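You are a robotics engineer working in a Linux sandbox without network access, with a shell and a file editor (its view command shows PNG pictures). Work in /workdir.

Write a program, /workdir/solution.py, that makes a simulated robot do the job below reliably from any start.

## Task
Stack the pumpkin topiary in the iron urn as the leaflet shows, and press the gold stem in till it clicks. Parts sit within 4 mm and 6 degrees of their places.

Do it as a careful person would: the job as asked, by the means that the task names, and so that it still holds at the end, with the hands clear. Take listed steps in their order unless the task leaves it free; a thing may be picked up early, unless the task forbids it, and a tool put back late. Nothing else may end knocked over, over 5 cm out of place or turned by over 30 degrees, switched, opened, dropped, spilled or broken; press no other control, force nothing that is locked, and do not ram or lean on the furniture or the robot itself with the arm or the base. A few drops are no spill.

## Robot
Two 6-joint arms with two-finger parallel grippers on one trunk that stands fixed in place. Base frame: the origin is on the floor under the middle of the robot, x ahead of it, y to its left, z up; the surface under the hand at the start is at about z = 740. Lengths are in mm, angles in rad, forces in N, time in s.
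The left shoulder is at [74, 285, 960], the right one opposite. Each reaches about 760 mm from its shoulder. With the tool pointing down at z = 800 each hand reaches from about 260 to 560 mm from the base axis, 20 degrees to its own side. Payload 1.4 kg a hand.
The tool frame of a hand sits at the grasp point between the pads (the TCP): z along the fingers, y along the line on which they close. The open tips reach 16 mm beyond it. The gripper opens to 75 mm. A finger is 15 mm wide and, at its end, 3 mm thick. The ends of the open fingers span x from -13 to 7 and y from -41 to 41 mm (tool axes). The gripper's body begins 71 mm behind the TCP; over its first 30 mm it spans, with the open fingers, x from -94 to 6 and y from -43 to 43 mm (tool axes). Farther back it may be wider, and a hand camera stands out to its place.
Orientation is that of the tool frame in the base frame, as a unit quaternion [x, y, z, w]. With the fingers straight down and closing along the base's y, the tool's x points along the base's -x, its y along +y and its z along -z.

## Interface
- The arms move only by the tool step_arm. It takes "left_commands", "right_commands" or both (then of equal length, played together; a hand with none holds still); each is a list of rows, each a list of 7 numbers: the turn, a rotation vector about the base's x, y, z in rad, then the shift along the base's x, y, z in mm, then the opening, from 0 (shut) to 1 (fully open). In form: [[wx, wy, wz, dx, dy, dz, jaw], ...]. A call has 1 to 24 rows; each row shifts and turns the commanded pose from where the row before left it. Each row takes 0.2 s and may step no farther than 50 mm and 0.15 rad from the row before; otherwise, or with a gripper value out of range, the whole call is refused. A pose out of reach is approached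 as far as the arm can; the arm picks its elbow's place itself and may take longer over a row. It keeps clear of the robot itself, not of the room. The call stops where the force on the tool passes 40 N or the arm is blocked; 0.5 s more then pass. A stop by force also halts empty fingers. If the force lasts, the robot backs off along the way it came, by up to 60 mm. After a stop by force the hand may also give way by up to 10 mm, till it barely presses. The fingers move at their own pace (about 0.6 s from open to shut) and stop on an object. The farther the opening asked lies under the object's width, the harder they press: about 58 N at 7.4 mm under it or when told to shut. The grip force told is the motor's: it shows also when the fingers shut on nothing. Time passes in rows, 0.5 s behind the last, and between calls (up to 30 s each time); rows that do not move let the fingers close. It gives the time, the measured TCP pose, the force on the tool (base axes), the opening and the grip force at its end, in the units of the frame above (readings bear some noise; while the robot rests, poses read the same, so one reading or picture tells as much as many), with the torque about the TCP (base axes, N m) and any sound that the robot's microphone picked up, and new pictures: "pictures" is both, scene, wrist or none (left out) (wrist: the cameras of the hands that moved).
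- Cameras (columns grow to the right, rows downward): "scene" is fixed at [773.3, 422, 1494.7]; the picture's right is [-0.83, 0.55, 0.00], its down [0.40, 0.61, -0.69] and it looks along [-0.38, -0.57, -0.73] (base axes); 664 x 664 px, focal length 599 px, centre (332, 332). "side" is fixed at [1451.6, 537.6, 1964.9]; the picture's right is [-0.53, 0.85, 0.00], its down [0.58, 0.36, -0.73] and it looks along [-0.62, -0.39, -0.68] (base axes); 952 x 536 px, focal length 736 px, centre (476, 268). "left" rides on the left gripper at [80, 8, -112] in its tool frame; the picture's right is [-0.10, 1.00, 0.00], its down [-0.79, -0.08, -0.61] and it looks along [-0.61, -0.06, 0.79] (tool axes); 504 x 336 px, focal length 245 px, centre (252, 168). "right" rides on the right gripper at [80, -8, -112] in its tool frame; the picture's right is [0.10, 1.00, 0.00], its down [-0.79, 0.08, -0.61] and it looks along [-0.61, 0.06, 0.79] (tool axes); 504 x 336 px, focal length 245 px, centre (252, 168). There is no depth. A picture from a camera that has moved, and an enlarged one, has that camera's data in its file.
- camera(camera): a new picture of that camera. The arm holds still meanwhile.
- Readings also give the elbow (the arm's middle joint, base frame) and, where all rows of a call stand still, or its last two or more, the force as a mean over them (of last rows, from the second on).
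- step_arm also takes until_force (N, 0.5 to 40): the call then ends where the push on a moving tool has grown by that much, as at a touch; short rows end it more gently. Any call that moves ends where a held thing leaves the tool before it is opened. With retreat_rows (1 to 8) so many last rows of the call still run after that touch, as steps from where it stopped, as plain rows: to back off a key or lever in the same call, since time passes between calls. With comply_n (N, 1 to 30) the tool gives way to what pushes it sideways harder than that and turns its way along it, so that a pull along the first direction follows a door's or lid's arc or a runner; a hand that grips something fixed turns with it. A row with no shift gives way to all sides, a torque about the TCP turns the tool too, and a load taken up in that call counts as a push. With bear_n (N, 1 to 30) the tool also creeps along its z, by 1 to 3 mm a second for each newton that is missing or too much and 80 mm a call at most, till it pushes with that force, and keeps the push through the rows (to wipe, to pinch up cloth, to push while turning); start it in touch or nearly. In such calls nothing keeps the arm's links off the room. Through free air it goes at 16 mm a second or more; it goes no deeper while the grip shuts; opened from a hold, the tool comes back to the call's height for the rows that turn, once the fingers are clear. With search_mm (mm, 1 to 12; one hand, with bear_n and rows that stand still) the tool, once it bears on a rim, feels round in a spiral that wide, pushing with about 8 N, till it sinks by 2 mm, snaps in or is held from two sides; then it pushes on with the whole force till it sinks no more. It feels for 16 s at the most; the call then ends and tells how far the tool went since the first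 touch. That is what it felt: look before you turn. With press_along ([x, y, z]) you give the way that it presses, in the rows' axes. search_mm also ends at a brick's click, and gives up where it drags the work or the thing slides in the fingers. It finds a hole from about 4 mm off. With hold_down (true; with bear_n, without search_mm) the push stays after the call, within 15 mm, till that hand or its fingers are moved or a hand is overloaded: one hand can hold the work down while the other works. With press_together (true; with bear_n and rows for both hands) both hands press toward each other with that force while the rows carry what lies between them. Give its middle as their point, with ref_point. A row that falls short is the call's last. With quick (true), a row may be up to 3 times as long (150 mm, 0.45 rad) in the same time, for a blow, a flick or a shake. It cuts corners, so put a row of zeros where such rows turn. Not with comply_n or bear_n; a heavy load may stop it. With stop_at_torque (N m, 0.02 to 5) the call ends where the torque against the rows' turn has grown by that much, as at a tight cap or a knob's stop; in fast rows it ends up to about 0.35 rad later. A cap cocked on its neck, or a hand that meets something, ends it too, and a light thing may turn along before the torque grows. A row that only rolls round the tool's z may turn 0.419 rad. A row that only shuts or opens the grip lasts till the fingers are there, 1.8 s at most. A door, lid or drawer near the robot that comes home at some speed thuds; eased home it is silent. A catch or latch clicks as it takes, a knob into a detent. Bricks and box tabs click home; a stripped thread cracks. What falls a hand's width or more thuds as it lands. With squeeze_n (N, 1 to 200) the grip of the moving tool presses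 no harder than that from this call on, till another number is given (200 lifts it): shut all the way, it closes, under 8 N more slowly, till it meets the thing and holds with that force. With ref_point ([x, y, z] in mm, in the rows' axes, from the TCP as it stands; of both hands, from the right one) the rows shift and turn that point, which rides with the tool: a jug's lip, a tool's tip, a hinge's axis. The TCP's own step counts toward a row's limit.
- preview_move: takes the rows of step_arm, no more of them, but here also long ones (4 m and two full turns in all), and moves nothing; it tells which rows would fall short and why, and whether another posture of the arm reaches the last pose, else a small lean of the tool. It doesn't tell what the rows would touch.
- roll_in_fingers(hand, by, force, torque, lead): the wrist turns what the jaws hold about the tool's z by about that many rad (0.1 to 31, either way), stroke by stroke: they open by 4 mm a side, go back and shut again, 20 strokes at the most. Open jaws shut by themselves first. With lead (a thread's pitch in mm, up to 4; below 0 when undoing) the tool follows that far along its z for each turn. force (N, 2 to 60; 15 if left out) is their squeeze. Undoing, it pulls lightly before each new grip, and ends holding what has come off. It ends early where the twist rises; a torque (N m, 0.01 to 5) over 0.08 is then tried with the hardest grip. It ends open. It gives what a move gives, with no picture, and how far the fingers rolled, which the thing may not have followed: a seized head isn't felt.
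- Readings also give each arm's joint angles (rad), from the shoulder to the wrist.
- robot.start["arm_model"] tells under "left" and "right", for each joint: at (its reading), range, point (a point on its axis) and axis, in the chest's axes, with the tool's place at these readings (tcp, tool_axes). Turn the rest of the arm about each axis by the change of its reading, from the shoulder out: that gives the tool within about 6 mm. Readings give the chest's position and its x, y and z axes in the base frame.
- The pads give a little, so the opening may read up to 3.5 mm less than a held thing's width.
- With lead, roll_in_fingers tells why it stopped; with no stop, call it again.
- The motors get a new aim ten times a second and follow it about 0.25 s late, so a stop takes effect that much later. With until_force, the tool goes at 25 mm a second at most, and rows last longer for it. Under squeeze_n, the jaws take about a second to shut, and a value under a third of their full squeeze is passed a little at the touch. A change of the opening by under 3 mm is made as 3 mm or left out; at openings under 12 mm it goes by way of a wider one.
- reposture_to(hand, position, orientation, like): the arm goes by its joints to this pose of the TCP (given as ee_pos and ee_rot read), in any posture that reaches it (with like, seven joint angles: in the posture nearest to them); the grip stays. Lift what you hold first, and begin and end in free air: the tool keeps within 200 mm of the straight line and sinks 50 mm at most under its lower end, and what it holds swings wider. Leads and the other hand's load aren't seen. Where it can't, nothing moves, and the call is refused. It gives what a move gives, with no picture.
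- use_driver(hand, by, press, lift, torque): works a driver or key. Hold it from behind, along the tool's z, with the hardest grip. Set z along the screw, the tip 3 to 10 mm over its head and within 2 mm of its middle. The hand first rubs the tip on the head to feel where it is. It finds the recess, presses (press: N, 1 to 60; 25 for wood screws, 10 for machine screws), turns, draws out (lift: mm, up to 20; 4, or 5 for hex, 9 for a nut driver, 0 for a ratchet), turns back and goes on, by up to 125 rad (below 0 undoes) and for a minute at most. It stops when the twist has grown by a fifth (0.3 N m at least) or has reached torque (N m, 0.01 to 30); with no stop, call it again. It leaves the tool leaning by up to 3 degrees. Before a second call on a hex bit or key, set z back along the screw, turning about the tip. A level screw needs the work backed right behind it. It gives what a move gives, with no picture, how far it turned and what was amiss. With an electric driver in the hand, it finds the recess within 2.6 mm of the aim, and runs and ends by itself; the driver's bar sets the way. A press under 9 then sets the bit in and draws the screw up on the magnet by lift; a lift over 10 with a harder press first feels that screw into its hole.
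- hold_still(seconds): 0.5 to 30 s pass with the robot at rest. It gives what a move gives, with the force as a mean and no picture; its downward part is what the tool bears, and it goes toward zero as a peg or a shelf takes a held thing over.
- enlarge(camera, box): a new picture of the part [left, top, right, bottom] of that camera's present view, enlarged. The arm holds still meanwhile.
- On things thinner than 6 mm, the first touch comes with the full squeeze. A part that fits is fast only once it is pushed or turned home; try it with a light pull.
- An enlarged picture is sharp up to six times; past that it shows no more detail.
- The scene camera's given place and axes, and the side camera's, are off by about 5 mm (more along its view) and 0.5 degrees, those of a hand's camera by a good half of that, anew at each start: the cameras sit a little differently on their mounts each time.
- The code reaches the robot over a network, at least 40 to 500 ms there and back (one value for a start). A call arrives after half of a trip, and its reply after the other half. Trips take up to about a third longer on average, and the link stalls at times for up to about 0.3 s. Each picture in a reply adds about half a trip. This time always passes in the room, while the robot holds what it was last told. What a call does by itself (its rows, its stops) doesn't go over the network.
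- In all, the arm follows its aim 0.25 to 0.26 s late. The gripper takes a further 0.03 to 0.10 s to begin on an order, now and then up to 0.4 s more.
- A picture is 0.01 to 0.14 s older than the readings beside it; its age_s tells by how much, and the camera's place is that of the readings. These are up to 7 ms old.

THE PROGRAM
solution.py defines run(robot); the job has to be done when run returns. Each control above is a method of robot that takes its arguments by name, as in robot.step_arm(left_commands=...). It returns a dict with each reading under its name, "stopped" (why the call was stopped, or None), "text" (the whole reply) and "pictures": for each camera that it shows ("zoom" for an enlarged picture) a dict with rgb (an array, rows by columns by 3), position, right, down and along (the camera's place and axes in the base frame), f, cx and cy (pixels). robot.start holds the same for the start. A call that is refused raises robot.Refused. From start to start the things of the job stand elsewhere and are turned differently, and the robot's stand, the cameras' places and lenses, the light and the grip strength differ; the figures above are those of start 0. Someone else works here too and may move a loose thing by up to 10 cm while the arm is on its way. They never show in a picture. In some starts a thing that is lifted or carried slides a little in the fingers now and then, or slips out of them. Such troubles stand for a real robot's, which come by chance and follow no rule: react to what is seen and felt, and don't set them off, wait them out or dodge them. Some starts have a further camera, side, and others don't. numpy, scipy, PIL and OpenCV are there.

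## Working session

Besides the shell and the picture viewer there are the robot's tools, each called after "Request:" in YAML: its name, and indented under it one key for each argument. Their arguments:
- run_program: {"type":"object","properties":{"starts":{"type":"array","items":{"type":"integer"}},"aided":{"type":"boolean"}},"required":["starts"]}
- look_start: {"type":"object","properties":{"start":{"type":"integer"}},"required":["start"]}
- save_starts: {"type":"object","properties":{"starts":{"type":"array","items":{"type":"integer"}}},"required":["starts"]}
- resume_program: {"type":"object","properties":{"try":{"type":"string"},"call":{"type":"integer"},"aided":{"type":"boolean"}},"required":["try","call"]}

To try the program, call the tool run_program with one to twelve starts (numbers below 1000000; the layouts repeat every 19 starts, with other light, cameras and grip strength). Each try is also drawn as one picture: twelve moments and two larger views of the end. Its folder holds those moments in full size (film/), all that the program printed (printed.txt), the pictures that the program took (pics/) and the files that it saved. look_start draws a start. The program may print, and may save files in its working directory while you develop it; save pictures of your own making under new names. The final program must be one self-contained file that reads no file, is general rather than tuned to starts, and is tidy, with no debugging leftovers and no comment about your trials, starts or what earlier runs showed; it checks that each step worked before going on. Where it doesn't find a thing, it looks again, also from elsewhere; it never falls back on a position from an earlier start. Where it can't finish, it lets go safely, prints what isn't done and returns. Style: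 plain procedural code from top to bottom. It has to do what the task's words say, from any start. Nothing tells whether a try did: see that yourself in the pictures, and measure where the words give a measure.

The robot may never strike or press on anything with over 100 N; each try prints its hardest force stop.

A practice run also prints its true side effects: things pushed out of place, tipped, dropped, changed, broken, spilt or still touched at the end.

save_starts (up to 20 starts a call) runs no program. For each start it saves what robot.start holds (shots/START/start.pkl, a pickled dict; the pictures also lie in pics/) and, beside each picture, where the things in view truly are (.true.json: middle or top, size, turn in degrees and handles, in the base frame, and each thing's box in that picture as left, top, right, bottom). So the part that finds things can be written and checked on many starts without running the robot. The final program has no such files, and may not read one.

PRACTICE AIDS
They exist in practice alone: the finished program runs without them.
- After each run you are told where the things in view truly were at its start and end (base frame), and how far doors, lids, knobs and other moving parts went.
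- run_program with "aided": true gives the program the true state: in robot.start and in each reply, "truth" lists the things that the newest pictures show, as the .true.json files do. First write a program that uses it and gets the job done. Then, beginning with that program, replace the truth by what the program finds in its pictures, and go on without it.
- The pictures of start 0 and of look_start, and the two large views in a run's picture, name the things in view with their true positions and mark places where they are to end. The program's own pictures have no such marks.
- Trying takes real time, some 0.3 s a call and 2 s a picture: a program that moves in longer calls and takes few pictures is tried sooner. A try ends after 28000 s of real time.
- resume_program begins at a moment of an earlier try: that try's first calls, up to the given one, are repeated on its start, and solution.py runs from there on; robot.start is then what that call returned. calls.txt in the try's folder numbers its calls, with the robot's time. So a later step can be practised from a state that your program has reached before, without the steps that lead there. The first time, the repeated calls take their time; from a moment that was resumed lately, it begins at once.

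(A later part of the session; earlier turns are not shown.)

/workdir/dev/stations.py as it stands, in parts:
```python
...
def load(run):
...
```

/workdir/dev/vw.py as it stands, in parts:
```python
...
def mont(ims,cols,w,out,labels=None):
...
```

```bash
cd /workdir; ls; ls src dev exp runs; wc -l src/*.py dev/*.py exp/*.py; cat src/kin0.py; cat src/dev0.py; cat src/cal4.py
```

```text
dev
exp
pics
runs
shots
solution.py
src
start0
v
dev:
P.json
ST.pkl
am.py
geo.py
ls.py
ls2.py
m.py
o4.txt
o8.txt
shape.py
st_006_start4.pkl
st_006_start8.pkl
stations.py
t1.py
t2.py
t3.py
t4.py
t5.py
t6.py
vw.py

exp:
e1.py
e2.py
e3.py
e4.py

runs:
002_start13
005_start4
006_start4
006_start8
007_start4
008_start4

src:
cal4.py
dev0.py
kin0.py
   26 src/cal4.py
   28 src/dev0.py
   47 src/kin0.py
   18 dev/am.py
  134 dev/geo.py
   11 dev/ls.py
   11 dev/ls2.py
    9 dev/m.py
   73 dev/shape.py
   36 dev/stations.py
    5 dev/t1.py
    9 dev/t2.py
   27 dev/t3.py
   34 dev/t4.py
   12 dev/t5.py
   10 dev/t6.py
   10 dev/vw.py
   28 exp/e1.py
   35 exp/e2.py
   42 exp/e3.py
   48 exp/e4.py
  653 total
import numpy as np, pickle, time
import cv2
from scipy.spatial.transform import Rotation
np.set_printoptions(precision=2,suppress=True,linewidth=200)
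SIDE={'left':1.0,'right':-1.0}
def turn(v): return Rotation.from_rotvec(v).as_matrix()
def rotvec(R): return Rotation.from_matrix(R).as_rotvec()
def pose(R=np.eye(3),p=(0,0,0)):
    T=np.eye(4);T[:3,:3]=R;T[:3,3]=p;return T
def inv(T): return pose(T[:3,:3].T,-T[:3,:3].T@T[:3,3])
def rx(a): c,s=np.cos(a),np.sin(a);return np.array([[1,0,0],[0,c,-s],[0,s,c]])
def ry(a): c,s=np.cos(a),np.sin(a);return np.array([[c,0,s],[0,1,0],[-s,0,c]])
def rz(a): c,s=np.cos(a),np.sin(a);return np.array([[c,-s,0],[s,c,0],[0,0,1]])
DOWN=np.diag([-1.,1,-1])
def joints(r,h):
    q=np.array(r[h+'_joint angles'])[[0,1,3,4,5,6]]
    q[4]-=np.pi/2
    return q*np.array([-SIDE[h],1,1,1,SIDE[h],SIDE[h]])
def frames(h,q):
    steps=[pose(rz(q[0]),(60,300*SIDE[h],960)),pose(ry(q[1]),(20,0,0)),pose(ry(q[2]-np.pi/2),(0,0,264)),pose(ry(q[3]-np.pi/2),(245,0,60)),pose(rx(q[4]),(0,0,-74)),pose(rz(q[5])),pose(DOWN,(-44,0,-166.3))]
    out=[];T=np.eye(4)
    for s in steps:
        T=T@s;out.append(T)
    return out
def fk(h,q): return frames(h,q)[-1]
LO=np.array([-2.58,-1.535,0.26,-1.535,-1.535,-2.059]);HI=np.array([2.58,2.059,3.054,1.535,1.535,2.059])
def ik(h,T):
    R=T[:3,:3]@DOWN
    w=T[:3,3]+R@[44,0,166.3]-[60,300*SIDE[h],960]
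    q1=np.arctan2(w[1],w[0])
    L=rz(-q1)@R
    pitch=np.arctan2(L[0,2],L[2,2]); q5=-np.arcsin(np.clip(L[1,2],-1,1)); q6=np.arctan2(L[1,0],L[1,1])
    x=np.hypot(w[0],w[1])-20+74*np.sin(pitch); z=w[2]+74*np.cos(pitch)
    fore=np.hypot(245,60)
    c=(x*x+z*z-264**2-fore**2)/(2*264*fore)
    if abs(c)>1: return None
    b=np.arccos(c); q2=np.arctan2(x,z)-np.arctan2(fore*np.sin(b),264+fore*c); q3=b+np.arctan2(60,245)
    q=np.array([q1,q2,q3,pitch+np.pi-q2-q3,q5,q6])
    return q if np.all(q>LO) and np.all(q<HI) else None
def tool(p,heading,tilt): return pose(rz(heading)@ry(-tilt)@DOWN,p)
def read(r,h): return pose(Rotation.from_quat(r[h+'_ee_rot']).as_matrix(),r[h+'_ee_pos'])
def diff(A,B): return np.r_[B[:3,3]-A[:3,3],np.degrees(rotvec(B[:3,:3]@A[:3,:3].T))]
def rows_to(A,B,jaw,mm=40,rad=0.12):
    w=rotvec(B[:3,:3]@A[:3,:3].T);d=B[:3,3]-A[:3,3]
    n=max(1,int(np.ceil(max(np.linalg.norm(w)/rad,np.linalg.norm(d)/mm))))
    return [[*map(float,w/n),*map(float,d/n),float(jaw)]]*n
def radial(h,p): return np.arctan2(p[1]-300*SIDE[h],p[0]-60)
LOG=[]
def project(pic,P):
    d=np.atleast_2d(P)-pic['position']
    z=d@pic['along']
    return np.c_[pic['cx']+pic['f']*(d@pic['right'])/z,pic['cy']+pic['f']*(d@pic['down'])/z],z
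def zoom(robot,cam,pic,P,size,tag,state=None):
    (u,v),z=project(pic,P)[0][0],project(pic,P)[1][0]
    H,W=pic['rgb'].shape[:2]
    hh=max(H/12,size*pic['f']/z/2);hh=min(hh,H/2);hw=hh*W/H
    u=np.clip(u,hw,W-hw);v=np.clip(v,hh,H-hh)
    r=robot.enlarge(camera=cam,box=[int(u-hw),int(v-hh),int(u+hw),int(v+hh)])
    LOG.append(dict(tag=tag,cam=cam,pic=r['pictures']['zoom'],state=state,truth=r.get('truth')))
    return r
def strip(r): return {k:v for k,v in r.items() if k not in('pictures','text')}
class Arm:
    def __init__(s,robot,h): s.robot=robot;s.h=h;s.cmd=read(robot.start,h);s.jaw=1.0;s.r=robot.start
    def go(s,T,jaw=None,still=1,mm=40,rad=0.12,**kw):
        if jaw is not None: s.jaw=jaw
        rows=rows_to(s.cmd,T,s.jaw,mm,rad)+[[0,0,0,0,0,0,s.jaw]]*still;s.cmd=T.copy()
        while rows:
            k=kw if len(rows)<=24 else {a:b for a,b in kw.items() if a!='pictures'}
            s.r=s.robot.step_arm(**{s.h+'_commands':rows[:24]},**k);rows=rows[24:]
            if s.r['stopped']: print('STOP',s.r['stopped']);s.cmd=read(s.r,s.h);break
        return s.r
    def now(s): return read(s.r,s.h)
def short(n):
    for k in ['urn','holder','dowel','red','yellow','brown','orange','white','green','rest','stem','leaflet']:
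        if k in n.split(): return k
CAL={'left':([0.15,1.16,0.62,-1.8,0.07,-5.88],[-4.6,-5,1.2,-.0004,-.0234,0]),'right':([0.56,0.48,0.76,-0.86,-1.59,3.59],[-.6,3.8,2.6,-.0014,-.0079,.0004])}
def true_of(h,T):
    o,b=CAL[h];S=np.array([60,300*SIDE[h],960.])
    return pose(turn(b[3:]),S+b[:3])@pose(np.eye(3),-S)@fk(h,ik(h,T)+np.radians(o))
def read_of(h,T):
    R=T.copy()
    for i in range(4): R=R@inv(true_of(h,R))@T
    return R
def up(T,dz): U=T.copy();U[:3,3]+=dz if np.ndim(dz) else [0,0,dz];return U
OUT=open('out.txt','a')
def say(*a): print(*a,file=OUT,flush=True)
def settle(a,T,n=3,**kw):
    R=read_of(a.h,T);a.go(R,**kw)
    for i in range(n):
        d=diff(a.now(),R)
        if np.abs(d[:3]).max()<.6: break
        a.go(up(a.cmd,d[:3]))
    return diff(a.now(),R)
def thing(robot,k,near=None,snap=None):
    r=robot.camera(camera='side');ts=[t for t in r['truth'] if short(t['name'])==k]
    if not ts: r=robot.camera(camera='scene');ts=[t for t in r['truth'] if short(t['name'])==k]
    if near is not None: ts.sort(key=lambda t:np.linalg.norm(np.array(t['centre'])-near))
    return ts[0]
def show(t): return '%s %s yaw %s tilt %s'%(short(t['name']),t['centre'],t['yaw'],t['tilt'])
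def info(a): r=a.r;h=a.h;return 't %.1f tcp %s F %s open %s grip %s stop %s'%(r['time'],true_of(h,a.now())[:3,3].round(1),r[h+'_ft_force'],r[h+'_opening'],r[h+'_grip_force'],r['stopped'])
def extra(r): return [l for l in r['text'].split('\n') if not l.startswith(('left_','right_','chest','time','right joints','left joints'))]
```

```bash
cd /workdir; cat dev/geo.py; cat dev/P.json; cat exp/e4.py
```

```text
exec(open('/workdir/src/kin0.py').read());exec(open('/workdir/src/dev0.py').read())
from scipy.interpolate import CubicSpline
def skin(rings,sharp=(),mute=()):
    """rings: (m,n,3) closed loops from bottom to top. sharp: ring numbers that show as edges. mute: bands whose outline is not used"""
    m,n=rings.shape[:2]
    i,j=np.meshgrid(np.arange(m-1),np.arange(n),indexing='ij');i=i.ravel();j=j.ravel()
    a,b=i*n+j,i*n+(j+1)%n
    F=np.r_[np.c_[a,b,b+n],np.c_[a,b+n,a+n]];N=len(a);k=np.arange(N)
    nxt=i*n+(j+1)%n
    E=[np.c_[b,b+n,k,N+nxt],np.c_[a,b+n,N+k,k],np.c_[a,b,k,N+k-n][i>0]]
    quiet=np.isin(i,mute)
    kind=np.r_[np.where(quiet,0,1),np.where(quiet,0,1),np.where(np.isin(i,sharp),2,np.where(quiet|np.isin(i-1,mute),0,1))[i>0]]
    E=np.vstack(E)
    return dict(V=rings.reshape(-1,3),F=F,E=E[kind>0],sharp=kind[kind>0]==2)
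def join(*ms):
    V=np.cumsum([0]+[len(m['V']) for m in ms]);F=np.cumsum([0]+[len(m['F']) for m in ms])
    return dict(V=np.vstack([m['V'] for m in ms]),F=np.vstack([m['F']+v for m,v in zip(ms,V)]),E=np.vstack([m['E']+[v,v,f,f] for m,v,f in zip(ms,V,F)]),sharp=np.concatenate([m['sharp'] for m in ms]))
def lathe(prof,n=48):
    prof=np.array(prof,float);prof[:,0]=np.maximum(prof[:,0],.05);a=np.arange(n)*2*np.pi/n
    return np.stack([np.outer(prof[:,0],np.cos(a)),np.outer(prof[:,0],np.sin(a)),np.outer(prof[:,1],np.ones(n))],-1)
def box(a,b,prof):
    c=np.array([[1,1],[-1,1],[-1,-1],[1,-1]])
    return np.array([np.c_[c*[a,b]*max(s,.01),[z]*4] for s,z in prof])
P0=dict(
 urn=dict(r=50,z0=89,z1=93,ri=44,rm=41.7,zm=92,r2=36,z2=94.6,rh=6.3,zh=98,rb=5.25,zb=97,a=42,h=13),
 dowel=dict(r=5,c=1,h=47),
 rest=dict(r=20,h=16,rh=5.2,rb=4.2),
 holder=dict(a=80,b=25,h=22),
 collar=dict(rt=17.3,h=14,rv=19.3,zv=11.5,rh=6.4,rb=5.6,z0=1.5,z1=3,b=15,u1=.757,v1=.16,u2=.75,v2=.218,u3=.5,v3=.16,u4=.58,v4=.32,u5=.557,v5=.40,red=59,yellow=53,brown=47),
 pumpkin=dict(orange_r=32.5,orange_h=52,white_r=27.5,white_h=46,green_r=23,green_h=40,orange_o=6,white_o=6,green_o=4.5,orange_d=.5,white_d=.5,green_d=.5,z0=0,z1=.035,z2=.13,z3=.3,z4=.7,z5=.87,z6=.965,z7=1,r0=.3,r1=.55,r2=.78,r3=.94,r4=.94,r5=.78,r6=.55,r7=.3,d1=.015,d2=.06,d3=.13,dz=0,ph=0),
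)
def urn(p):
    prof=[(0,12),(33,12),(33,16),(16,28),(16,40),(34,55),(42,72),(43,p['z0']),(p['r'],p['z0']),(p['r'],p['z1']),(p['ri'],p['z1']),(p['ri'],p['zm']-1.5),(p['rm'],p['zm']-1.5),(p['rm']-1,p['zm']),(p['r2'],p['z2']),(22,(p['z2']*.3+p['zh']*.7)),(p['rh'],p['zh']),(p['rb'],p['zb']),(p['rb'],80),(0,80)]
    return join(skin(lathe(prof,72),sharp=[12,17],mute=[0,1,2,3,4,5,6,10,11,18]),skin(box(p['a'],p['a'],[(0,0),(1,0),(1,p['h']),(0,p['h'])])))
def dowel(p):
    r,c,h=p['r'],p['c'],p['h']
    return skin(lathe([(0,0),(r-c,0),(r,c),(r,h-c),(r-c,h),(0,h)],32))
def rest(p):
    return skin(lathe([(p['rb'],0),(p['r'],0),(p['r'],p['h']),(p['rh'],p['h']),(p['rb'],p['h']-1),(p['rb'],0)]),sharp=[2,3])
def holder(p): return skin(box(p['a'],p['b'],[(0,0),(1,0),(1,p['h']),(0,p['h'])]))
def collar(p,k):
    hub=skin(lathe([(p['rb'],0),(p['rv'],0),(p['rv'],p['zv']),(p['rt'],p['h']),(p['rh'],p['h']),(p['rb'],p['h']-.8),(p['rb'],0)]),sharp=[5],mute=[0])
    L=p[k]-p['b'];half=np.array([(1,0)]+[(p['u%d'%i],p['v%d'%i]) for i in range(1,6)])*L+[p['b'],0]
    leaf=np.r_[half[:0:-1]*[1,-1],half]
    z=(leaf[:,0]-20)/(p[k]-20)*(p['z1']-p['z0'])+p['z0']
    rim=np.r_[np.c_[leaf,z],[[p['b']+.3*L,half[-1,1]*.9,p['z0']],[p['b'],6,p['z0']],[p['b'],-6,p['z0']],[p['b']+.3*L,-half[-1,1]*.9,p['z0']]]]
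    mid=np.array([p['b']+.3*L,0,(p['b']+.3*L-20)/(p[k]-20)*(p['z1']-p['z0'])+p['z0']]);core=mid+(rim-mid)*.01
    out=[hub]
    for i in range(6):
        m=skin(np.array([core-[0,0,.3],rim,core+[0,0,.3]])@rz(i*np.pi/3).T)
        E=m['E'];n=len(rim);ring=(E[:,0]//n==1)&(E[:,1]//n==1)&(E[:,0]%n<10)
        m['E']=E[ring];m['sharp']=np.zeros(ring.sum(),bool);out.append(m)
    return join(*out)
def pumpkin(p,k):
    R,H,o=p[k+'_r'],p[k+'_h'],p[k+'_o']
    kn=np.array([(p['r%d'%i],p['z%d'%i]) for i in range(4)]+[(1,.5)]+[(p['r%d'%i],p['z%d'%i]) for i in range(4,8)])
    pr=CubicSpline(np.arange(9),kn)(np.linspace(0,8,19))*[R,H]
    top=H-p[k+'_d']
    pr=np.r_[[(0,1)],pr,[(o,top),(o-.5,top-1.5),(o-.5,top-12),(0,top-12)]]
    g=lathe(pr,60);d=np.tile([0,p['d1'],p['d2'],p['d3'],p['d2'],p['d1']],10)
    g[1:20,:,:2]*=(1-d)[None,:,None]
    g[1:20,:,2]=H/2+(g[1:20,:,2]-H/2)*(1-d*p['dz'])
    g=g@rz(p['ph']).T
    return skin(g,sharp=[20],mute=[20,21,22])
def family(k): return 'collar' if k in('red','yellow','brown') else 'pumpkin' if k in('orange','white','green') else k
def build(k,P):
    f=family(k)
    return globals()[f](P[f],k) if f!=k else globals()[f](P[f])
def camT(pic):
    U,_,W=np.linalg.svd(np.c_[pic['right'],pic['down'],pic['along']]);return pose(U@W,pic['position'])
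def contours(pic,C,bodies,step=6):
    """bodies: list of (mesh,T). returns dict of arrays"""
    H,W=pic['rgb'].shape[:2];f=pic['f'];c=np.array([pic['cx'],pic['cy']])
    out=[];tris=[]
    lo=(-c)/f;hi=([W,H]-c)/f
    for b,(m,T) in enumerate(bodies):
        M=inv(C)@T;V=m['V']@M[:3,:3].T+M[:3,3]
        if V[:,2].min()<5: continue
        u=V[:,:2]/V[:,2:]
        if np.any(u.max(0)<lo) or np.any(u.min(0)>hi): continue
        t=V[m['F']];det=np.einsum('ij,ij->i',t[:,0],np.cross(t[:,1],t[:,2]));front=det<0
        tris.append(t[front])
        E=m['E'];f0,f1=front[E[:,2]],front[E[:,3]]
        sil=f0!=f1;use=sil|(m['sharp']&f0)
        A=np.where(f0,E[:,0],E[:,1])[use];B=np.where(f0,E[:,1],E[:,0])[use];sil=sil[use]
        if not len(A): continue
        d=(u[B]-u[A])*f;ln=np.hypot(*d.T)+1e-9;cum=np.r_[0,np.cumsum(ln)]
        s=np.arange(step/2,cum[-1],step);e=np.searchsorted(cum,s)-1;w=(s-cum[e])/ln[e]
        X=V[A[e]]*(1-w[:,None])+V[B[e]]*w[:,None]
        n=np.c_[-d[e,1],d[e,0]]/ln[e,None]
        out.append(np.c_[X,n,np.full(len(e),b),A[e],B[e],w,sil[e]])
    if not out: return None
    o=np.vstack(out);uv=o[:,:2]/o[:,2:3]*f+c
    k=(uv>3).all(1)&(uv<[W-3,H-3]).all(1);o=o[k];uv=uv[k]
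    if not len(o): return None
    X=o[:,:3];Xo=X+np.c_[o[:,3:5]*.03,0*X[:,0]];Xo=(Xo*(1-1.0/X[:,2:3])).astype('f4')
    vis=np.ones(len(o),bool)
    for t in tris:
        if not len(t): continue
        u=t[...,:2]/t[...,2:];xy=Xo[:,:2]/Xo[:,2:]
        k=np.flatnonzero((xy>u.min((0,1))).all(1)&(xy<u.max((0,1))).all(1))
        if not len(k): continue
        Mi=np.linalg.inv(t).astype('f4')
        l=[Xo[k]@Mi[:,:,j].T for j in range(3)]
        vis[k]&=~((l[0]>0)&(l[1]>0)&(l[2]>0)&(l[0]+l[1]+l[2]>1)).any(1)
    o=o[vis]
    return dict(X=o[:,:3],uv=uv[vis],n=o[:,3:5],body=o[:,5].astype(int),A=o[:,6].astype(int),B=o[:,7].astype(int),w=o[:,8],sil=o[:,9]>0)
def feat(pic):
    if 'feat' not in pic:
        g=cv2.GaussianBlur(pic['rgb'].astype('f4'),(0,0),0.8);l=np.log(g+12)
        m=l.mean(2,keepdims=True);pic['feat']=(m*0.6+(l-m)*2.0).astype('f4')
    return pic['feat']
def profiles(pic,uv,n,L):
    s=np.arange(-L,L+1.)
    t=np.c_[-n[:,1],n[:,0]];acc=0
    for k in(-1.5,0,1.5):
        p=(uv[:,None]+n[:,None]*s[None,:,None]+t[:,None]*k-0.5).astype('f4')
        acc=acc+cv2.remap(feat(pic),p[...,0],p[...,1],cv2.INTER_LINEAR,borderMode=cv2.BORDER_REPLICATE)
    return acc/3
def edges(pic,c,sig):
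    L=int(min(40,sig*2.5+4));pr=profiles(pic,c['uv'],c['n'],L)
    g=np.linalg.norm(pr[:,2:]-pr[:,:-2],axis=2);s=np.arange(-L+1,L)
    pk=(g[:,1:-1]>=g[:,2:])&(g[:,1:-1]>g[:,:-2])
    sc=np.where(pk,np.minimum(g[:,1:-1],.5),0)*np.exp(-.5*(s[1:-1]/sig)**2)
    j=sc.argmax(1)+1;i=np.arange(len(j));a,b,d=g[i,j-1],g[i,j],g[i,j+1]
    off=s[j]+np.clip(.5*(a-d)/(a-2*b+d-1e-9),-.5,.5)
    return off,np.clip(sc.max(1)/.15-.3,0,1)
def draw(pic,c,w=None):
    im=cv2.resize(pic['rgb'],None,fx=2,fy=2,interpolation=cv2.INTER_CUBIC)
    if c is not None:
      for i,p in enumerate(c['uv']): cv2.circle(im,(int(p[0]*32-8),int(p[1]*32-8)),20,(0,255,0) if w is None or w[i]>.3 else (255,0,255),-1,16,4)
    return im
def truthT(t): return pose(rz(np.radians(t['yaw'])),[*t['centre'][:2],t['foot_top_z'][0]])
def nudge(T,d): return pose(turn(d[3:])@T[:3,:3],T[:3,3]+d[:3])
{"urn": {"r": 49.82186130230256, "z0": 89.50884849130473, "z1": 92.64545549184355, "ri": 44.0, "rm": 41.59514665002018, "zm": 93.45306038837656, "r2": 36, "z2": 95.870330239945, "rh": 5.996899476571383, "zh": 97.75927564214282, "rb": 5.046940626158507, "zb": 96.83270737634797, "a": 41.73734243812932, "h": 14.648154416717752}, "dowel": {"r": 4.903011872482018, "c": 1.7317618404838402, "h": 47}, "rest": {"r": 20.05187151109878, "h": 15.733348105056772, "rh": 3.9195014609070395, "rb": 4.0360412775554915}, "holder": {"a": 79.69511487398528, "b": 24.770933447373512, "h": 21.629987890732863}, "collar": {"rt": 16.473593963546055, "h": 14, "rv": 18.156613890724135, "zv": 11.998672787097851, "rh": 5.91189136260103, "rb": 5.593574527426146, "z0": 2.350584880816895, "z1": 2.7048935054363703, "b": 15, "u1": 0.7518353346846757, "v1": 0.1261141779209755, "u2": 0.7450801351755054, "v2": 0.22013992671211946, "u3": 0.4709855292310404, "v3": 0.1350542164364416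, "u4": 0.5755542822134831, "v4": 0.30863866842464893, "u5": 0.5313833123618622, "v5": 0.3855457175112408, "red": 59.01850974858811, "yellow": 53.05912064613952, "brown": 46.674038167598084}, "pumpkin": {"orange_r": 32.506208613620466, "orange_h": 52, "white_r": 28.04597825598156, "white_h": 46, "green_r": 23.420416433267185, "green_h": 40, "orange_o": 5.263294360155296, "white_o": 5.34285113182476, "green_o": 3.828152706468756, "orange_d": 0.5999395449828681, "white_d": 0.7493922847100073, "green_d": 0.7103256937049268, "z0": 0, "z1": 0.02021749113496945, "z2": 0.11740599244946147, "z3": 0.2804998705356463, "z4": 0.6976963120856124, "z5": 0.8602381485996494, "z6": 0.9765389898699428, "z7": 1, "r0": 0.3, "r1": 0.5558395114642622, "r2": 0.7769608111026963, "r3": 0.9335417304217231, "r4": 0.9470872295222106, "r5": 0.8006750367968125, "r6": 0.5581814904040724, "r7": 0.3052672161026101, "d1": 0.0134244381353506, "d2": 0.04206735478287473, "d3": 0.08928063158214049, "dz": -0.031329149888728924, "ph": -0.021598022189545703}}def jgo(a,T,**kw):
    q0=ik(a.h,a.cmd);q1=ik(a.h,T);n=int(np.abs(q1-q0).max()/.06)+1;rows=[]
    for i in range(1,n+1):
        U=fk(a.h,q0+(q1-q0)*i/n);rows+=rows_to(a.cmd,U,a.jaw,48,.145);a.cmd=U
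    while rows:
        a.r=a.robot.step_arm(**{a.h+'_commands':rows[:24]});rows=rows[24:]
        if a.r['stopped']: say('STOP',a.r['stopped'])
    return a.go(T,**kw)
def run(robot):
    A={h:Arm(robot,h) for h in SIDE}
    sc=robot.start['pictures']['scene'];a=A['left']
    p=np.array([470,400,1060.]);v=p-sc['position'];v/=np.linalg.norm(v)
    z=np.array([1,-.2,0.]);z-=v*(z@v);z/=np.linalg.norm(z)
    for name,R in [('side',np.c_[np.cross(v,z),v,z]),('side2',np.c_[np.cross(-v,z),-v,z]),('back',np.c_[v,np.cross(z,v),z])]:
        T=pose(R,p)
        if ik('left',T) is None: say('no',name);continue
        jgo(a,read_of('left',T))
        for jaw in (1,0.13):
            a.go(a.cmd,jaw,still=4)
            st=dict(strip(a.r),true=true_of('left',a.now()))
            zoom(robot,'scene',sc,p-z*45,170,name,st)
            if jaw==1: zoom(robot,'scene',sc,p-z*170,480,name,st)
    a.jaw=1
    home={'right':tool([290,-230,1000],0.6,0.5),'left':tool([290,330,1000],-0.2,0.5)}
    for h in SIDE: jgo(A[h],home[h])
    urn=np.array([317,115,838.])
    steps=[('dowel','right',[342,-80,769],8,47,838,19),('red','left',None,-2,14,866.5,28.5),('orange','right',None,22,52,866.5,14.5),('dowel','right',[333,-25,769],8,47,904,19),('yellow','left',None,-2,14,932.5,28.5),('white','left',None,19,46,932.5,14.5),('dowel','right',[350,-134,769],8,47,964,19),('brown','left',None,-2,14,992.5,28.5),('green','right',None,16,40,992.5,14.5)]
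    for k,h,near,below,H,tip,depth in steps:
        a=A[h];t=thing(robot,k,near);tilt=0.5 if k!='green' else .6
        c=np.array([*t['centre'][:2],t['foot_top_z'][1]-below])
        if below<0: c[2]=740+4.5+16*np.cos(tilt)+7*np.sin(tilt)
        G=tool(c,radial(h,c),tilt)
        a.jaw=1 if k!='dowel' else .5;jgo(a,read_of(h,up(G,110)))
        settle(a,up(G,25),0);e=settle(a,G,mm=10)
        say(k,'at grasp',e,info(a));a.go(a.cmd,0,still=8,squeeze_n=40)
        a.go(read_of(h,up(G,40)),mm=10)
        grip=c[2]-t['foot_top_z'][0]
        p=np.array([*urn[:2],tip+grip+6]);Pp=tool(p,radial(h,p),tilt)
        a.go(read_of(h,up(G,110)))
        m=np.array([300,-150 if h=='right' else 330,p[2]+30]);jgo(a,tool(m,radial(h,m),tilt))
        jgo(a,read_of(h,up(Pp,25)));e=settle(a,Pp,mm=10)
        t=thing(robot,k,p)
        d=urn-t['centre'];d[2]=0;Pp=up(Pp,d);e=settle(a,Pp);say('  over',e,info(a),show(t))
        a.go(up(a.cmd,-depth-6-7),mm=3);say('    down',diff(a.cmd,a.now()),info(a),a.r[h+'_ft_torque'],joints(a.r,h)-ik(h,a.cmd))
        a.go(up(a.cmd,6));a.go(a.cmd,min(1,(a.r[h+'_opening']+20)/75),still=4);a.go(a.cmd@pose(np.eye(3),[0,0,-40]),mm=10)
        t=thing(robot,k,p);say('  end',show(t))
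        jgo(a,tool(m,radial(h,m),tilt));jgo(a,home[h])
        pickle.dump(LOG,open('log.pkl','wb'))
```

```bash
cd /workdir; cat dev/vw.py dev/stations.py; cat runs/008_start4/out.txt; ls runs/008_start4 runs/008_start4/film; python3 -c "
import pickle
L=pickle.load(open('runs/008_start4/log.pkl','rb'))
for i,l in enumerate(L): print(i,l['tag'],l['pic']['rgb'].shape,l['pic']['f'])
"; cat shots/4/pics/*scene*.true.json | head -c 3000
```

```text
import pickle,cv2,numpy as np
def mont(ims,cols,w,out,labels=None):
    ims=[cv2.resize(i,(w,int(i.shape[0]*w/i.shape[1])),interpolation=cv2.INTER_AREA if i.shape[1]>w else cv2.INTER_CUBIC) for i in ims]
    if labels:
        ims=[i.copy() for i in ims]
        for i,l in zip(ims,labels): cv2.putText(i,str(l),(3,14),0,0.45,(255,255,0),1)
    h=max(i.shape[0] for i in ims)
    ims=[np.pad(i,((0,h-i.shape[0]),(0,0),(0,0))) for i in ims]
    while len(ims)%cols: ims.append(np.zeros_like(ims[0]))
    cv2.imwrite('/workdir/v/'+out,np.vstack([np.hstack(ims[k:k+cols]) for k in range(0,len(ims),cols)])[:,:,::-1])
exec(open('/workdir/dev/geo.py').read())
from scipy.optimize import least_squares
import sys;sys.path.insert(0,'/workdir/dev')
from vw import mont
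def load(run):
    L=pickle.load(open(f'/workdir/runs/{run}/log.pkl','rb'))
    truth=[t for t in L[0]['truth'] if short(t['name']) not in('stem','leaflet')]
    st=[dict(cam='scene',pics=[l['pic'] for l in L if l.get('cam')=='scene'],truth=truth)]
    for l in L[1:]:
        if l['tag'] in('full','jaw'): st.append(dict(cam=l['cam'],pics=[l['pic']],state=l['state'],truth=l.get('truth'),tag=l['tag']))
        elif l['cam']!='scene': st[-1]['pics'].append(l['pic'])
    for s in st: s['C0']=camT(s['pics'][0]);s['C']=s['C0'].copy()
    return truth,st
def fingermask(s,pic,uv):
    if s['cam']=='scene': return np.ones(len(uv),bool)
    u=(uv-[pic['cx'],pic['cy']])/pic['f']*244.9+[252,168]
    return (u[:,1]<120+np.maximum(0,np.abs(u[:,0]-252)-85)*.8)
def jac(pic,C,c):
    X=c['X'];n=c['n'];g=pic['f']/X[:,2:]*np.c_[n,-(n*X[:,:2]).sum(1)/X[:,2]]
    return g@C[:3,:3].T,X@C[:3,:3].T+C[:3,3]
def fitcam(s,B,C,sigs,pics):
    for sig in sigs:
        d0=diff(s['C0'],C);d0[3:]=np.radians(d0[3:])
        pr=1/np.array([12,12,12,.06,.06,.06] if s['cam']!='scene' else [5,5,5,.01,.01,.01])**2
        H=np.diag(pr);b=-pr*d0;tot=0;good=0
        for pic in pics:
            c=contours(pic,C,B,4)
            if c is None: continue
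            k=fingermask(s,pic,c['uv']);c={a:v[k] for a,v in c.items()}
            if not k.any(): continue
            sg=sig*pic['f']/s['pics'][0]['f'] if sig>1 else sig*2
            off,w=edges(pic,c,sg);g,Xw=jac(pic,C,c)
            J=-np.c_[g,np.cross(Xw-C[:3,3],g)];w2=w/(1+(off/sg)**2)/(sg**2*4)
            H+=J.T@(J*w2[:,None]);b+=J.T@(w2*off);tot+=len(w);good+=(w*np.exp(-off**2/2)).sum()
        C=nudge(C,np.linalg.solve(H,b))
    return C,good/max(tot,1),tot
dowel at grasp [-0.17 -0.38  0.16 -0.21  0.23  0.08] t 57.2 tcp [342.2 -79.6 784.8] F [0.1, -0.1, 1.0] open 38.1 grip 0.1 stop None
  over [0.23 0.07 0.28 0.12 0.07 0.2 ] t 78.4 tcp [315.8 116.9 882.7] F [0.4, 0.4, -0.4] open 8.7 grip 40.4 stop None dowel [318.0, 113.0, 869.0] yaw -62.0 tilt 0
    down [ 1.8   3.1  23.36  1.05 -0.81 -0.17] t 81.4 tcp [317.3 120.7 872. ] F [-1.6, -1.5, 8.2] open 8.7 grip 40.1 stop None [-0.16, 0.04, -0.01] [-0.   -0.03 -0.03  0.04 -0.   -0.  ]
  end dowel [317.0, 115.0, 843.0] yaw -65.0 tilt 0
red at grasp [-0.3  -0.28  0.71  0.16  0.52  0.11] t 103.7 tcp [354.3 313.3 761.2] F [0.1, 0.3, 1.6] open 74.8 grip 0.1 stop None
  over [-0.32  0.43 -0.49  0.1   0.13  0.01] t 124.8 tcp [316.3 113.6 894.9] F [-1.0, -0.6, -1.0] open 33.9 grip 35.0 stop None red [318.0, 116.0, 880.0] yaw 6.0 tilt 1
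    down [ 0.46  0.08  3.85 -0.37 -0.17  0.06] t 128.4 tcp [316.8 113.  858.5] F [-1.4, 0.6, 4.6] open 33.9 grip 34.5 stop None [0.0, 0.06, -0.02] [ 0.   -0.01 -0.    0.01 -0.   -0.  ]
  end red [317.0, 114.0, 845.0] yaw 6.0 tilt 0
orange at grasp [-0.29  0.45  0.53 -0.35  0.14 -0.11] t 151.2 tcp [ 482.3 -148.4  769.4] F [-0.1, -0.5, 0.3] open 74.8 grip 0.2 stop None
  over [ 0.58 -0.8  -0.26  0.22  0.04 -0.16] t 174.7 tcp [315.4 118.8 902.8] F [-1.0, -0.4, -0.9] open 63.6 grip 34.2 stop None orange [318.0, 112.0, 898.0] yaw -37.0 tilt 1
    down [-0.13 -0.32  5.55  0.11 -0.15  0.13] t 177.5 tcp [315.9 120.4 881.7] F [0.4, 0.2, 2.1] open 63.6 grip 34.4 stop None [-0.07, 0.07, 0.0] [ 0.   -0.01 -0.01  0.01  0.    0.  ]
  end orange [317.0, 116.0, 878.0] yaw -37.0 tilt 0
dowel at grasp [-0.   -0.13  0.78 -0.08  0.33  0.04] t 199.5 tcp [333.  -25.9 784.3] F [0.5, 0.1, 0.4] open 37.5 grip 0.0 stop None
  over [0.73 0.32 1.3  0.19 0.24 0.14] t 222.8 tcp [315.3 117.6 947.7] F [-0.4, -1.1, 0.3] open 8.7 grip 42.3 stop None dowel [318.0, 112.0, 933.0] yaw -69.0 tilt 0
    down [ 0.78  1.41  7.62  0.25 -0.54 -0.21] t 225.8 tcp [316.2 118.7 923. ] F [0.1, -0.2, 3.1] open 8.7 grip 42.0 stop None [-0.04, 0.03, -0.02] [ 0.   -0.01 -0.02  0.02 -0.01 -0.  ]
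  end dowel [317.0, 116.0, 909.0] yaw -69.0 tilt 0
yellow at grasp [ 0.38 -0.1   0.69  0.    0.29  0.11] t 249.1 tcp [537.6 411.1 761.2] F [-0.6, -0.4, 1.5] open 74.8 grip 0.0 stop None
  over [-0.39  0.14 -0.52 -0.07 -0.08 -0.02] t 273.2 tcp [317.4 114.9 960.9] F [-1.5, 0.4, -1.1] open 33.3 grip 35.0 stop None yellow [317.0, 115.0, 946.0] yaw -114.0 tilt 0
    down [-0.23  0.49  3.75 -0.13 -0.12  0.1 ] t 276.8 tcp [317.9 114.8 924.5] F [-1.2, 0.6, 2.4] open 33.3 grip 34.8 stop None [0.01, 0.06, 0.02] [ 0.   -0.01 -0.01  0.01  0.    0.  ]
  end yellow [318.0, 114.0, 911.0] yaw -114.0 tilt 0
white at grasp [ 1.07 -0.15  2.12  0.09  0.15 -0.03] t 300.4 tcp [547.9 104.2 764.9] F [0.1, -0.3, 0.5] open 75.0 grip 0.0 stop None
  over [ 1.1  -1.08  0.79 -0.47 -0.58  0.06] t 325.5 tcp [315.9 116.1 964.7] F [0.5, 0.2, -0.3] open 53.2 grip 35.2 stop None white [317.0, 115.0, 963.0] yaw -70.0 tilt 0
    down [-0.59  0.71  1.73  0.2   0.04 -0.06] t 328.4 tcp [316.4 115.  942.3] F [0.4, 1.0, 1.7] open 53.2 grip 34.6 stop None [0.06, 0.02, 0.0] [-0.   -0.   -0.01  0.01  0.   -0.  ]
  end white [316.0, 116.0, 941.0] yaw -70.0 tilt 0
dowel at grasp [ 0.24 -0.18  0.22  0.02  0.06  0.14] t 348.0 tcp [ 349.8 -135.8  784.8] F [0.0, 0.4, 0.0] open 37.8 grip 0.0 stop None
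  over [ 0.48  0.48  0.3   0.12  0.24 -0.13] t 370.4 tcp [ 315.5  118.5 1008.7] F [0.1, -1.0, -1.0] open 8.7 grip 43.4 stop None dowel [318.0, 111.0, 996.0] yaw -49.0 tilt 0
    down [ 2.24  2.13  8.1   0.9  -0.68  0.21] t 373.5 tcp [317.2 122.3 983. ] F [0.7, 0.4, 2.8] open 8.7 grip 44.0 stop None [-0.05, 0.05, -0.02] [-0.   -0.01 -0.02  0.   -0.    0.  ]
  end dowel [316.0, 116.0, 969.0] yaw -48.0 tilt 0
brown at grasp [ 0.42 -0.25  0.15  0.01  0.4   0.05] t 394.7 tcp [531.6 256.3 761.8] F [-0.2, -0.6, 0.1] open 73.1 grip 0.1 stop None
  over [ 0.06  0.13 -0.93 -0.07 -0.08 -0.02] t 419.6 tcp [ 317.9  114.9 1021.3] F [-0.9, -0.2, -1.6] open 33.9 grip 35.3 stop None brown [316.0, 115.0, 1009.0] yaw -78.0 tilt 1
    down [ 1.98 -1.6   2.61 -0.32 -0.41  0.11] t 423.4 tcp [321.1 113.  984.1] F [1.1, -0.9, 4.5] open 33.9 grip 35.1 stop None [0.01, 0.05, -0.01] [-0.    0.   -0.01 -0.    0.    0.  ]
  end brown [317.0, 115.0, 971.0] yaw -78.0 tilt 0
green at grasp [ -1.56   0.15 -62.71   0.16   0.52  -0.14] t 443.9 tcp [ 289.4 -213.6  825.4] F [0.4, -0.5, -0.1] open 74.5 grip 0.0 stop None
runs/008_start4:
calls.txt
film
film.png
log.pkl
out.txt
pics
printed.txt
solution.py

runs/008_start4/film:
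00_0s.png
01_22s.png
02_48s.png
03_73s.png
04_97s.png
05_124s.png
06_156s.png
07_196s.png
08_247s.png
09_311s.png
10_385s.png
11_464s.png
0 side (664, 664, 3) 2686.4
1 side (664, 664, 3) 934.4
2 side (664, 664, 3) 2686.4
3 side2 (664, 664, 3) 2686.4
4 side2 (664, 664, 3) 934.4
5 side2 (664, 664, 3) 2686.4
6 back (664, 664, 3) 2686.4
7 back (664, 664, 3) 934.4
8 back (664, 664, 3) 2686.4
{"time_s": 0.0, "things": [{"name": "iron topiary urn", "centre": [317.0, 115.0, 789.0], "size": [100.0, 100.0, 98.0], "yaw": 155.0, "tilt": 0, "foot_top_z": [740.0, 838.0], "box": [304, 215, 376, 310]}, {"name": "dowel", "centre": [333.0, -25.0, 769.0], "size": [10.0, 10.0, 47.0], "yaw": -81.0, "tilt": 0, "foot_top_z": [746.0, 793.0], "box": [264, 210, 272, 228]}, {"name": "red leaf collar", "centre": [354.0, 313.0, 747.0], "size": [118.0, 102.0, 14.0], "yaw": 44.0, "tilt": 0, "foot_top_z": [740.0, 754.0], "box": [383, 344, 458, 420]}, {"name": "large orange stacking pumpkin", "centre": [482.0, -148.0, 766.0], "size": [65.0, 65.0, 52.0], "yaw": -75.0, "tilt": 0, "foot_top_z": [740.0, 792.0], "box": [120, 209, 164, 252]}, {"name": "dowel", "centre": [342.0, -80.0, 769.0], "size": [10.0, 10.0, 47.0], "yaw": -81.0, "tilt": 0, "foot_top_z": [746.0, 793.0], "box": [236, 193, 245, 211]}, {"name": "yellow leaf collar", "centre": [538.0, 411.0, 747.0], "size": [106.0, 92.0, 14.0], "yaw": -66.0, "tilt": 0, "foot_top_z": [740.0, 754.0], "box": [339, 483, 417, 565]}, {"name": "medium white stacking pumpkin", "centre": [549.0, 104.0, 763.0], "size": [55.0, 55.0, 46.0], "yaw": -57.0, "tilt": 0, "foot_top_z": [740.0, 786.0], "box": [193, 344, 233, 384]}, {"name": "dowel", "centre": [350.0, -134.0, 769.0], "size": [10.0, 10.0, 47.0], "yaw": -81.0, "tilt": 0, "foot_top_z": [746.0, 793.0], "box": [210, 176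, 219, 194]}, {"name": "brown leaf collar", "centre": [532.0, 256.0, 747.0], "size": [94.0, 81.0, 14.0], "yaw": -49.0, "tilt": 0, "foot_top_z": [740.0, 754.0], "box": [263, 408, 333, 467]}, {"name": "small green stacking pumpkin", "centre": [287.0, -214.0, 760.0], "size": [46.0, 46.0, 40.0], "yaw": 114.0, "tilt": 0, "foot_top_z": [740.0, 780.0], "box": [200, 130, 229, 159]}, {"name": "gold stem", "centre": [609.0, -50.0, 748.0], "size": [24.0, 20.0, 49.0], "yaw": 20.0, "tilt": 106, "foot_top_z": [726.0, 769.0], "box": [101, 319, 130, 333]}, {"name": "stem rest", "centre": [410.0, -230.0, 748.0], "size": [40.0, 40.0, 16.0], "yaw": -90.0, "tilt": 0, "foot_top_z": [740.0, 756.0], "box": [137, 171, 164, 196]}, {"name": "dowel holder", "centre": [342.0, -80.0, 751.0], "size": [160.0, 50.0, 22.0], "yaw": -81.0, "tilt": 0, "foot_top_z": [740.0, 762.0], "box": [193, 175, 292, 251]}]}
```

View /workdir/start0/pics/000_scene.png

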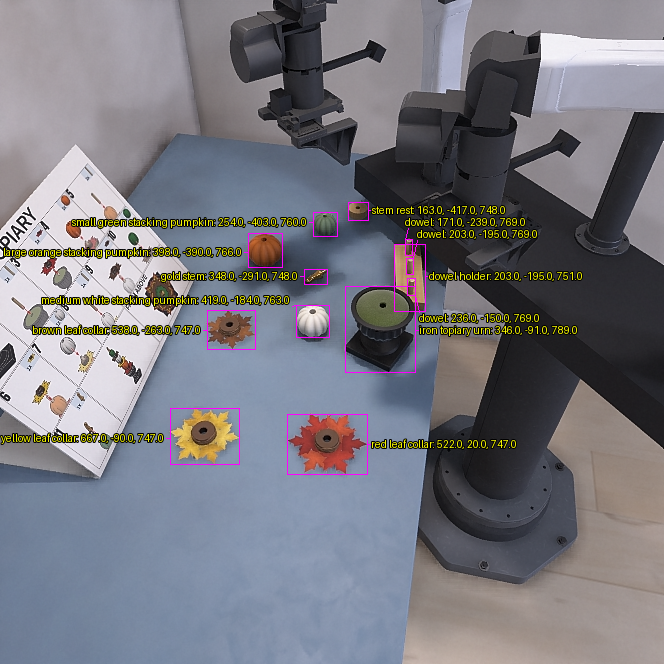

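```bash
cd /workdir; tail -22 runs/008_start4/calls.txt | cut -c1-300; tail -20 runs/008_start4/printed.txt; python3 -c "
import pickle,sys
sys.path.insert(0,'dev')
from vw import *
L=pickle.load(open('runs/008_start4/log.pkl','rb'))
mont([l['pic']['rgb'] for l in L],3,600,'grip.png',[l['tag'] for l in L])
"
```

```text
277 431.4 s step_arm
278 432.4 s step_arm
279 434.2 s step_arm
280 435.3 s step_arm
281 435.4 s camera
282 438.5 s step_arm
283 439.6 s step_arm
284 440.6 s step_arm
285 441.4 s step_arm
286 442.2 s step_arm
287 443.1 s step_arm
288 443.9 s step_arm
289 448.7 s step_arm
290 454.2 s step_arm
291 455.4 s step_arm
292 457.0 s step_arm
293 458.1 s step_arm
294 459.1 s step_arm
295 460.1 s step_arm
296 461.6 s step_arm
297 464.0 s step_arm
298 464.1 s camera
Traceback (most recent call last):
  File "solution.py", line 144, in run
    d=urn-t['centre'];d[2]=0;Pp=up(Pp,d);e=settle(a,Pp);say('  over',e,info(a),show(t))
                                           ~~~~~~^^^^^^
  File "solution.py", line 88, in settle
    R=read_of(a.h,T);a.go(R,**kw)
  File "solution.py", line 82, in read_of
    for i in range(4): R=R@inv(true_of(h,R))@T
                               ~~~~~~~^^^^^
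  File "solution.py", line 79, in true_of
    return pose(turn(b[3:]),S+b[:3])@pose(np.eye(3),-S)@fk(h,ik(h,T)+np.radians(o))
                                                             ~~~~~~~^~~~~~~~~~~~~~
TypeError: unsupported operand type(s) for +: 'NoneType' and 'float'
```

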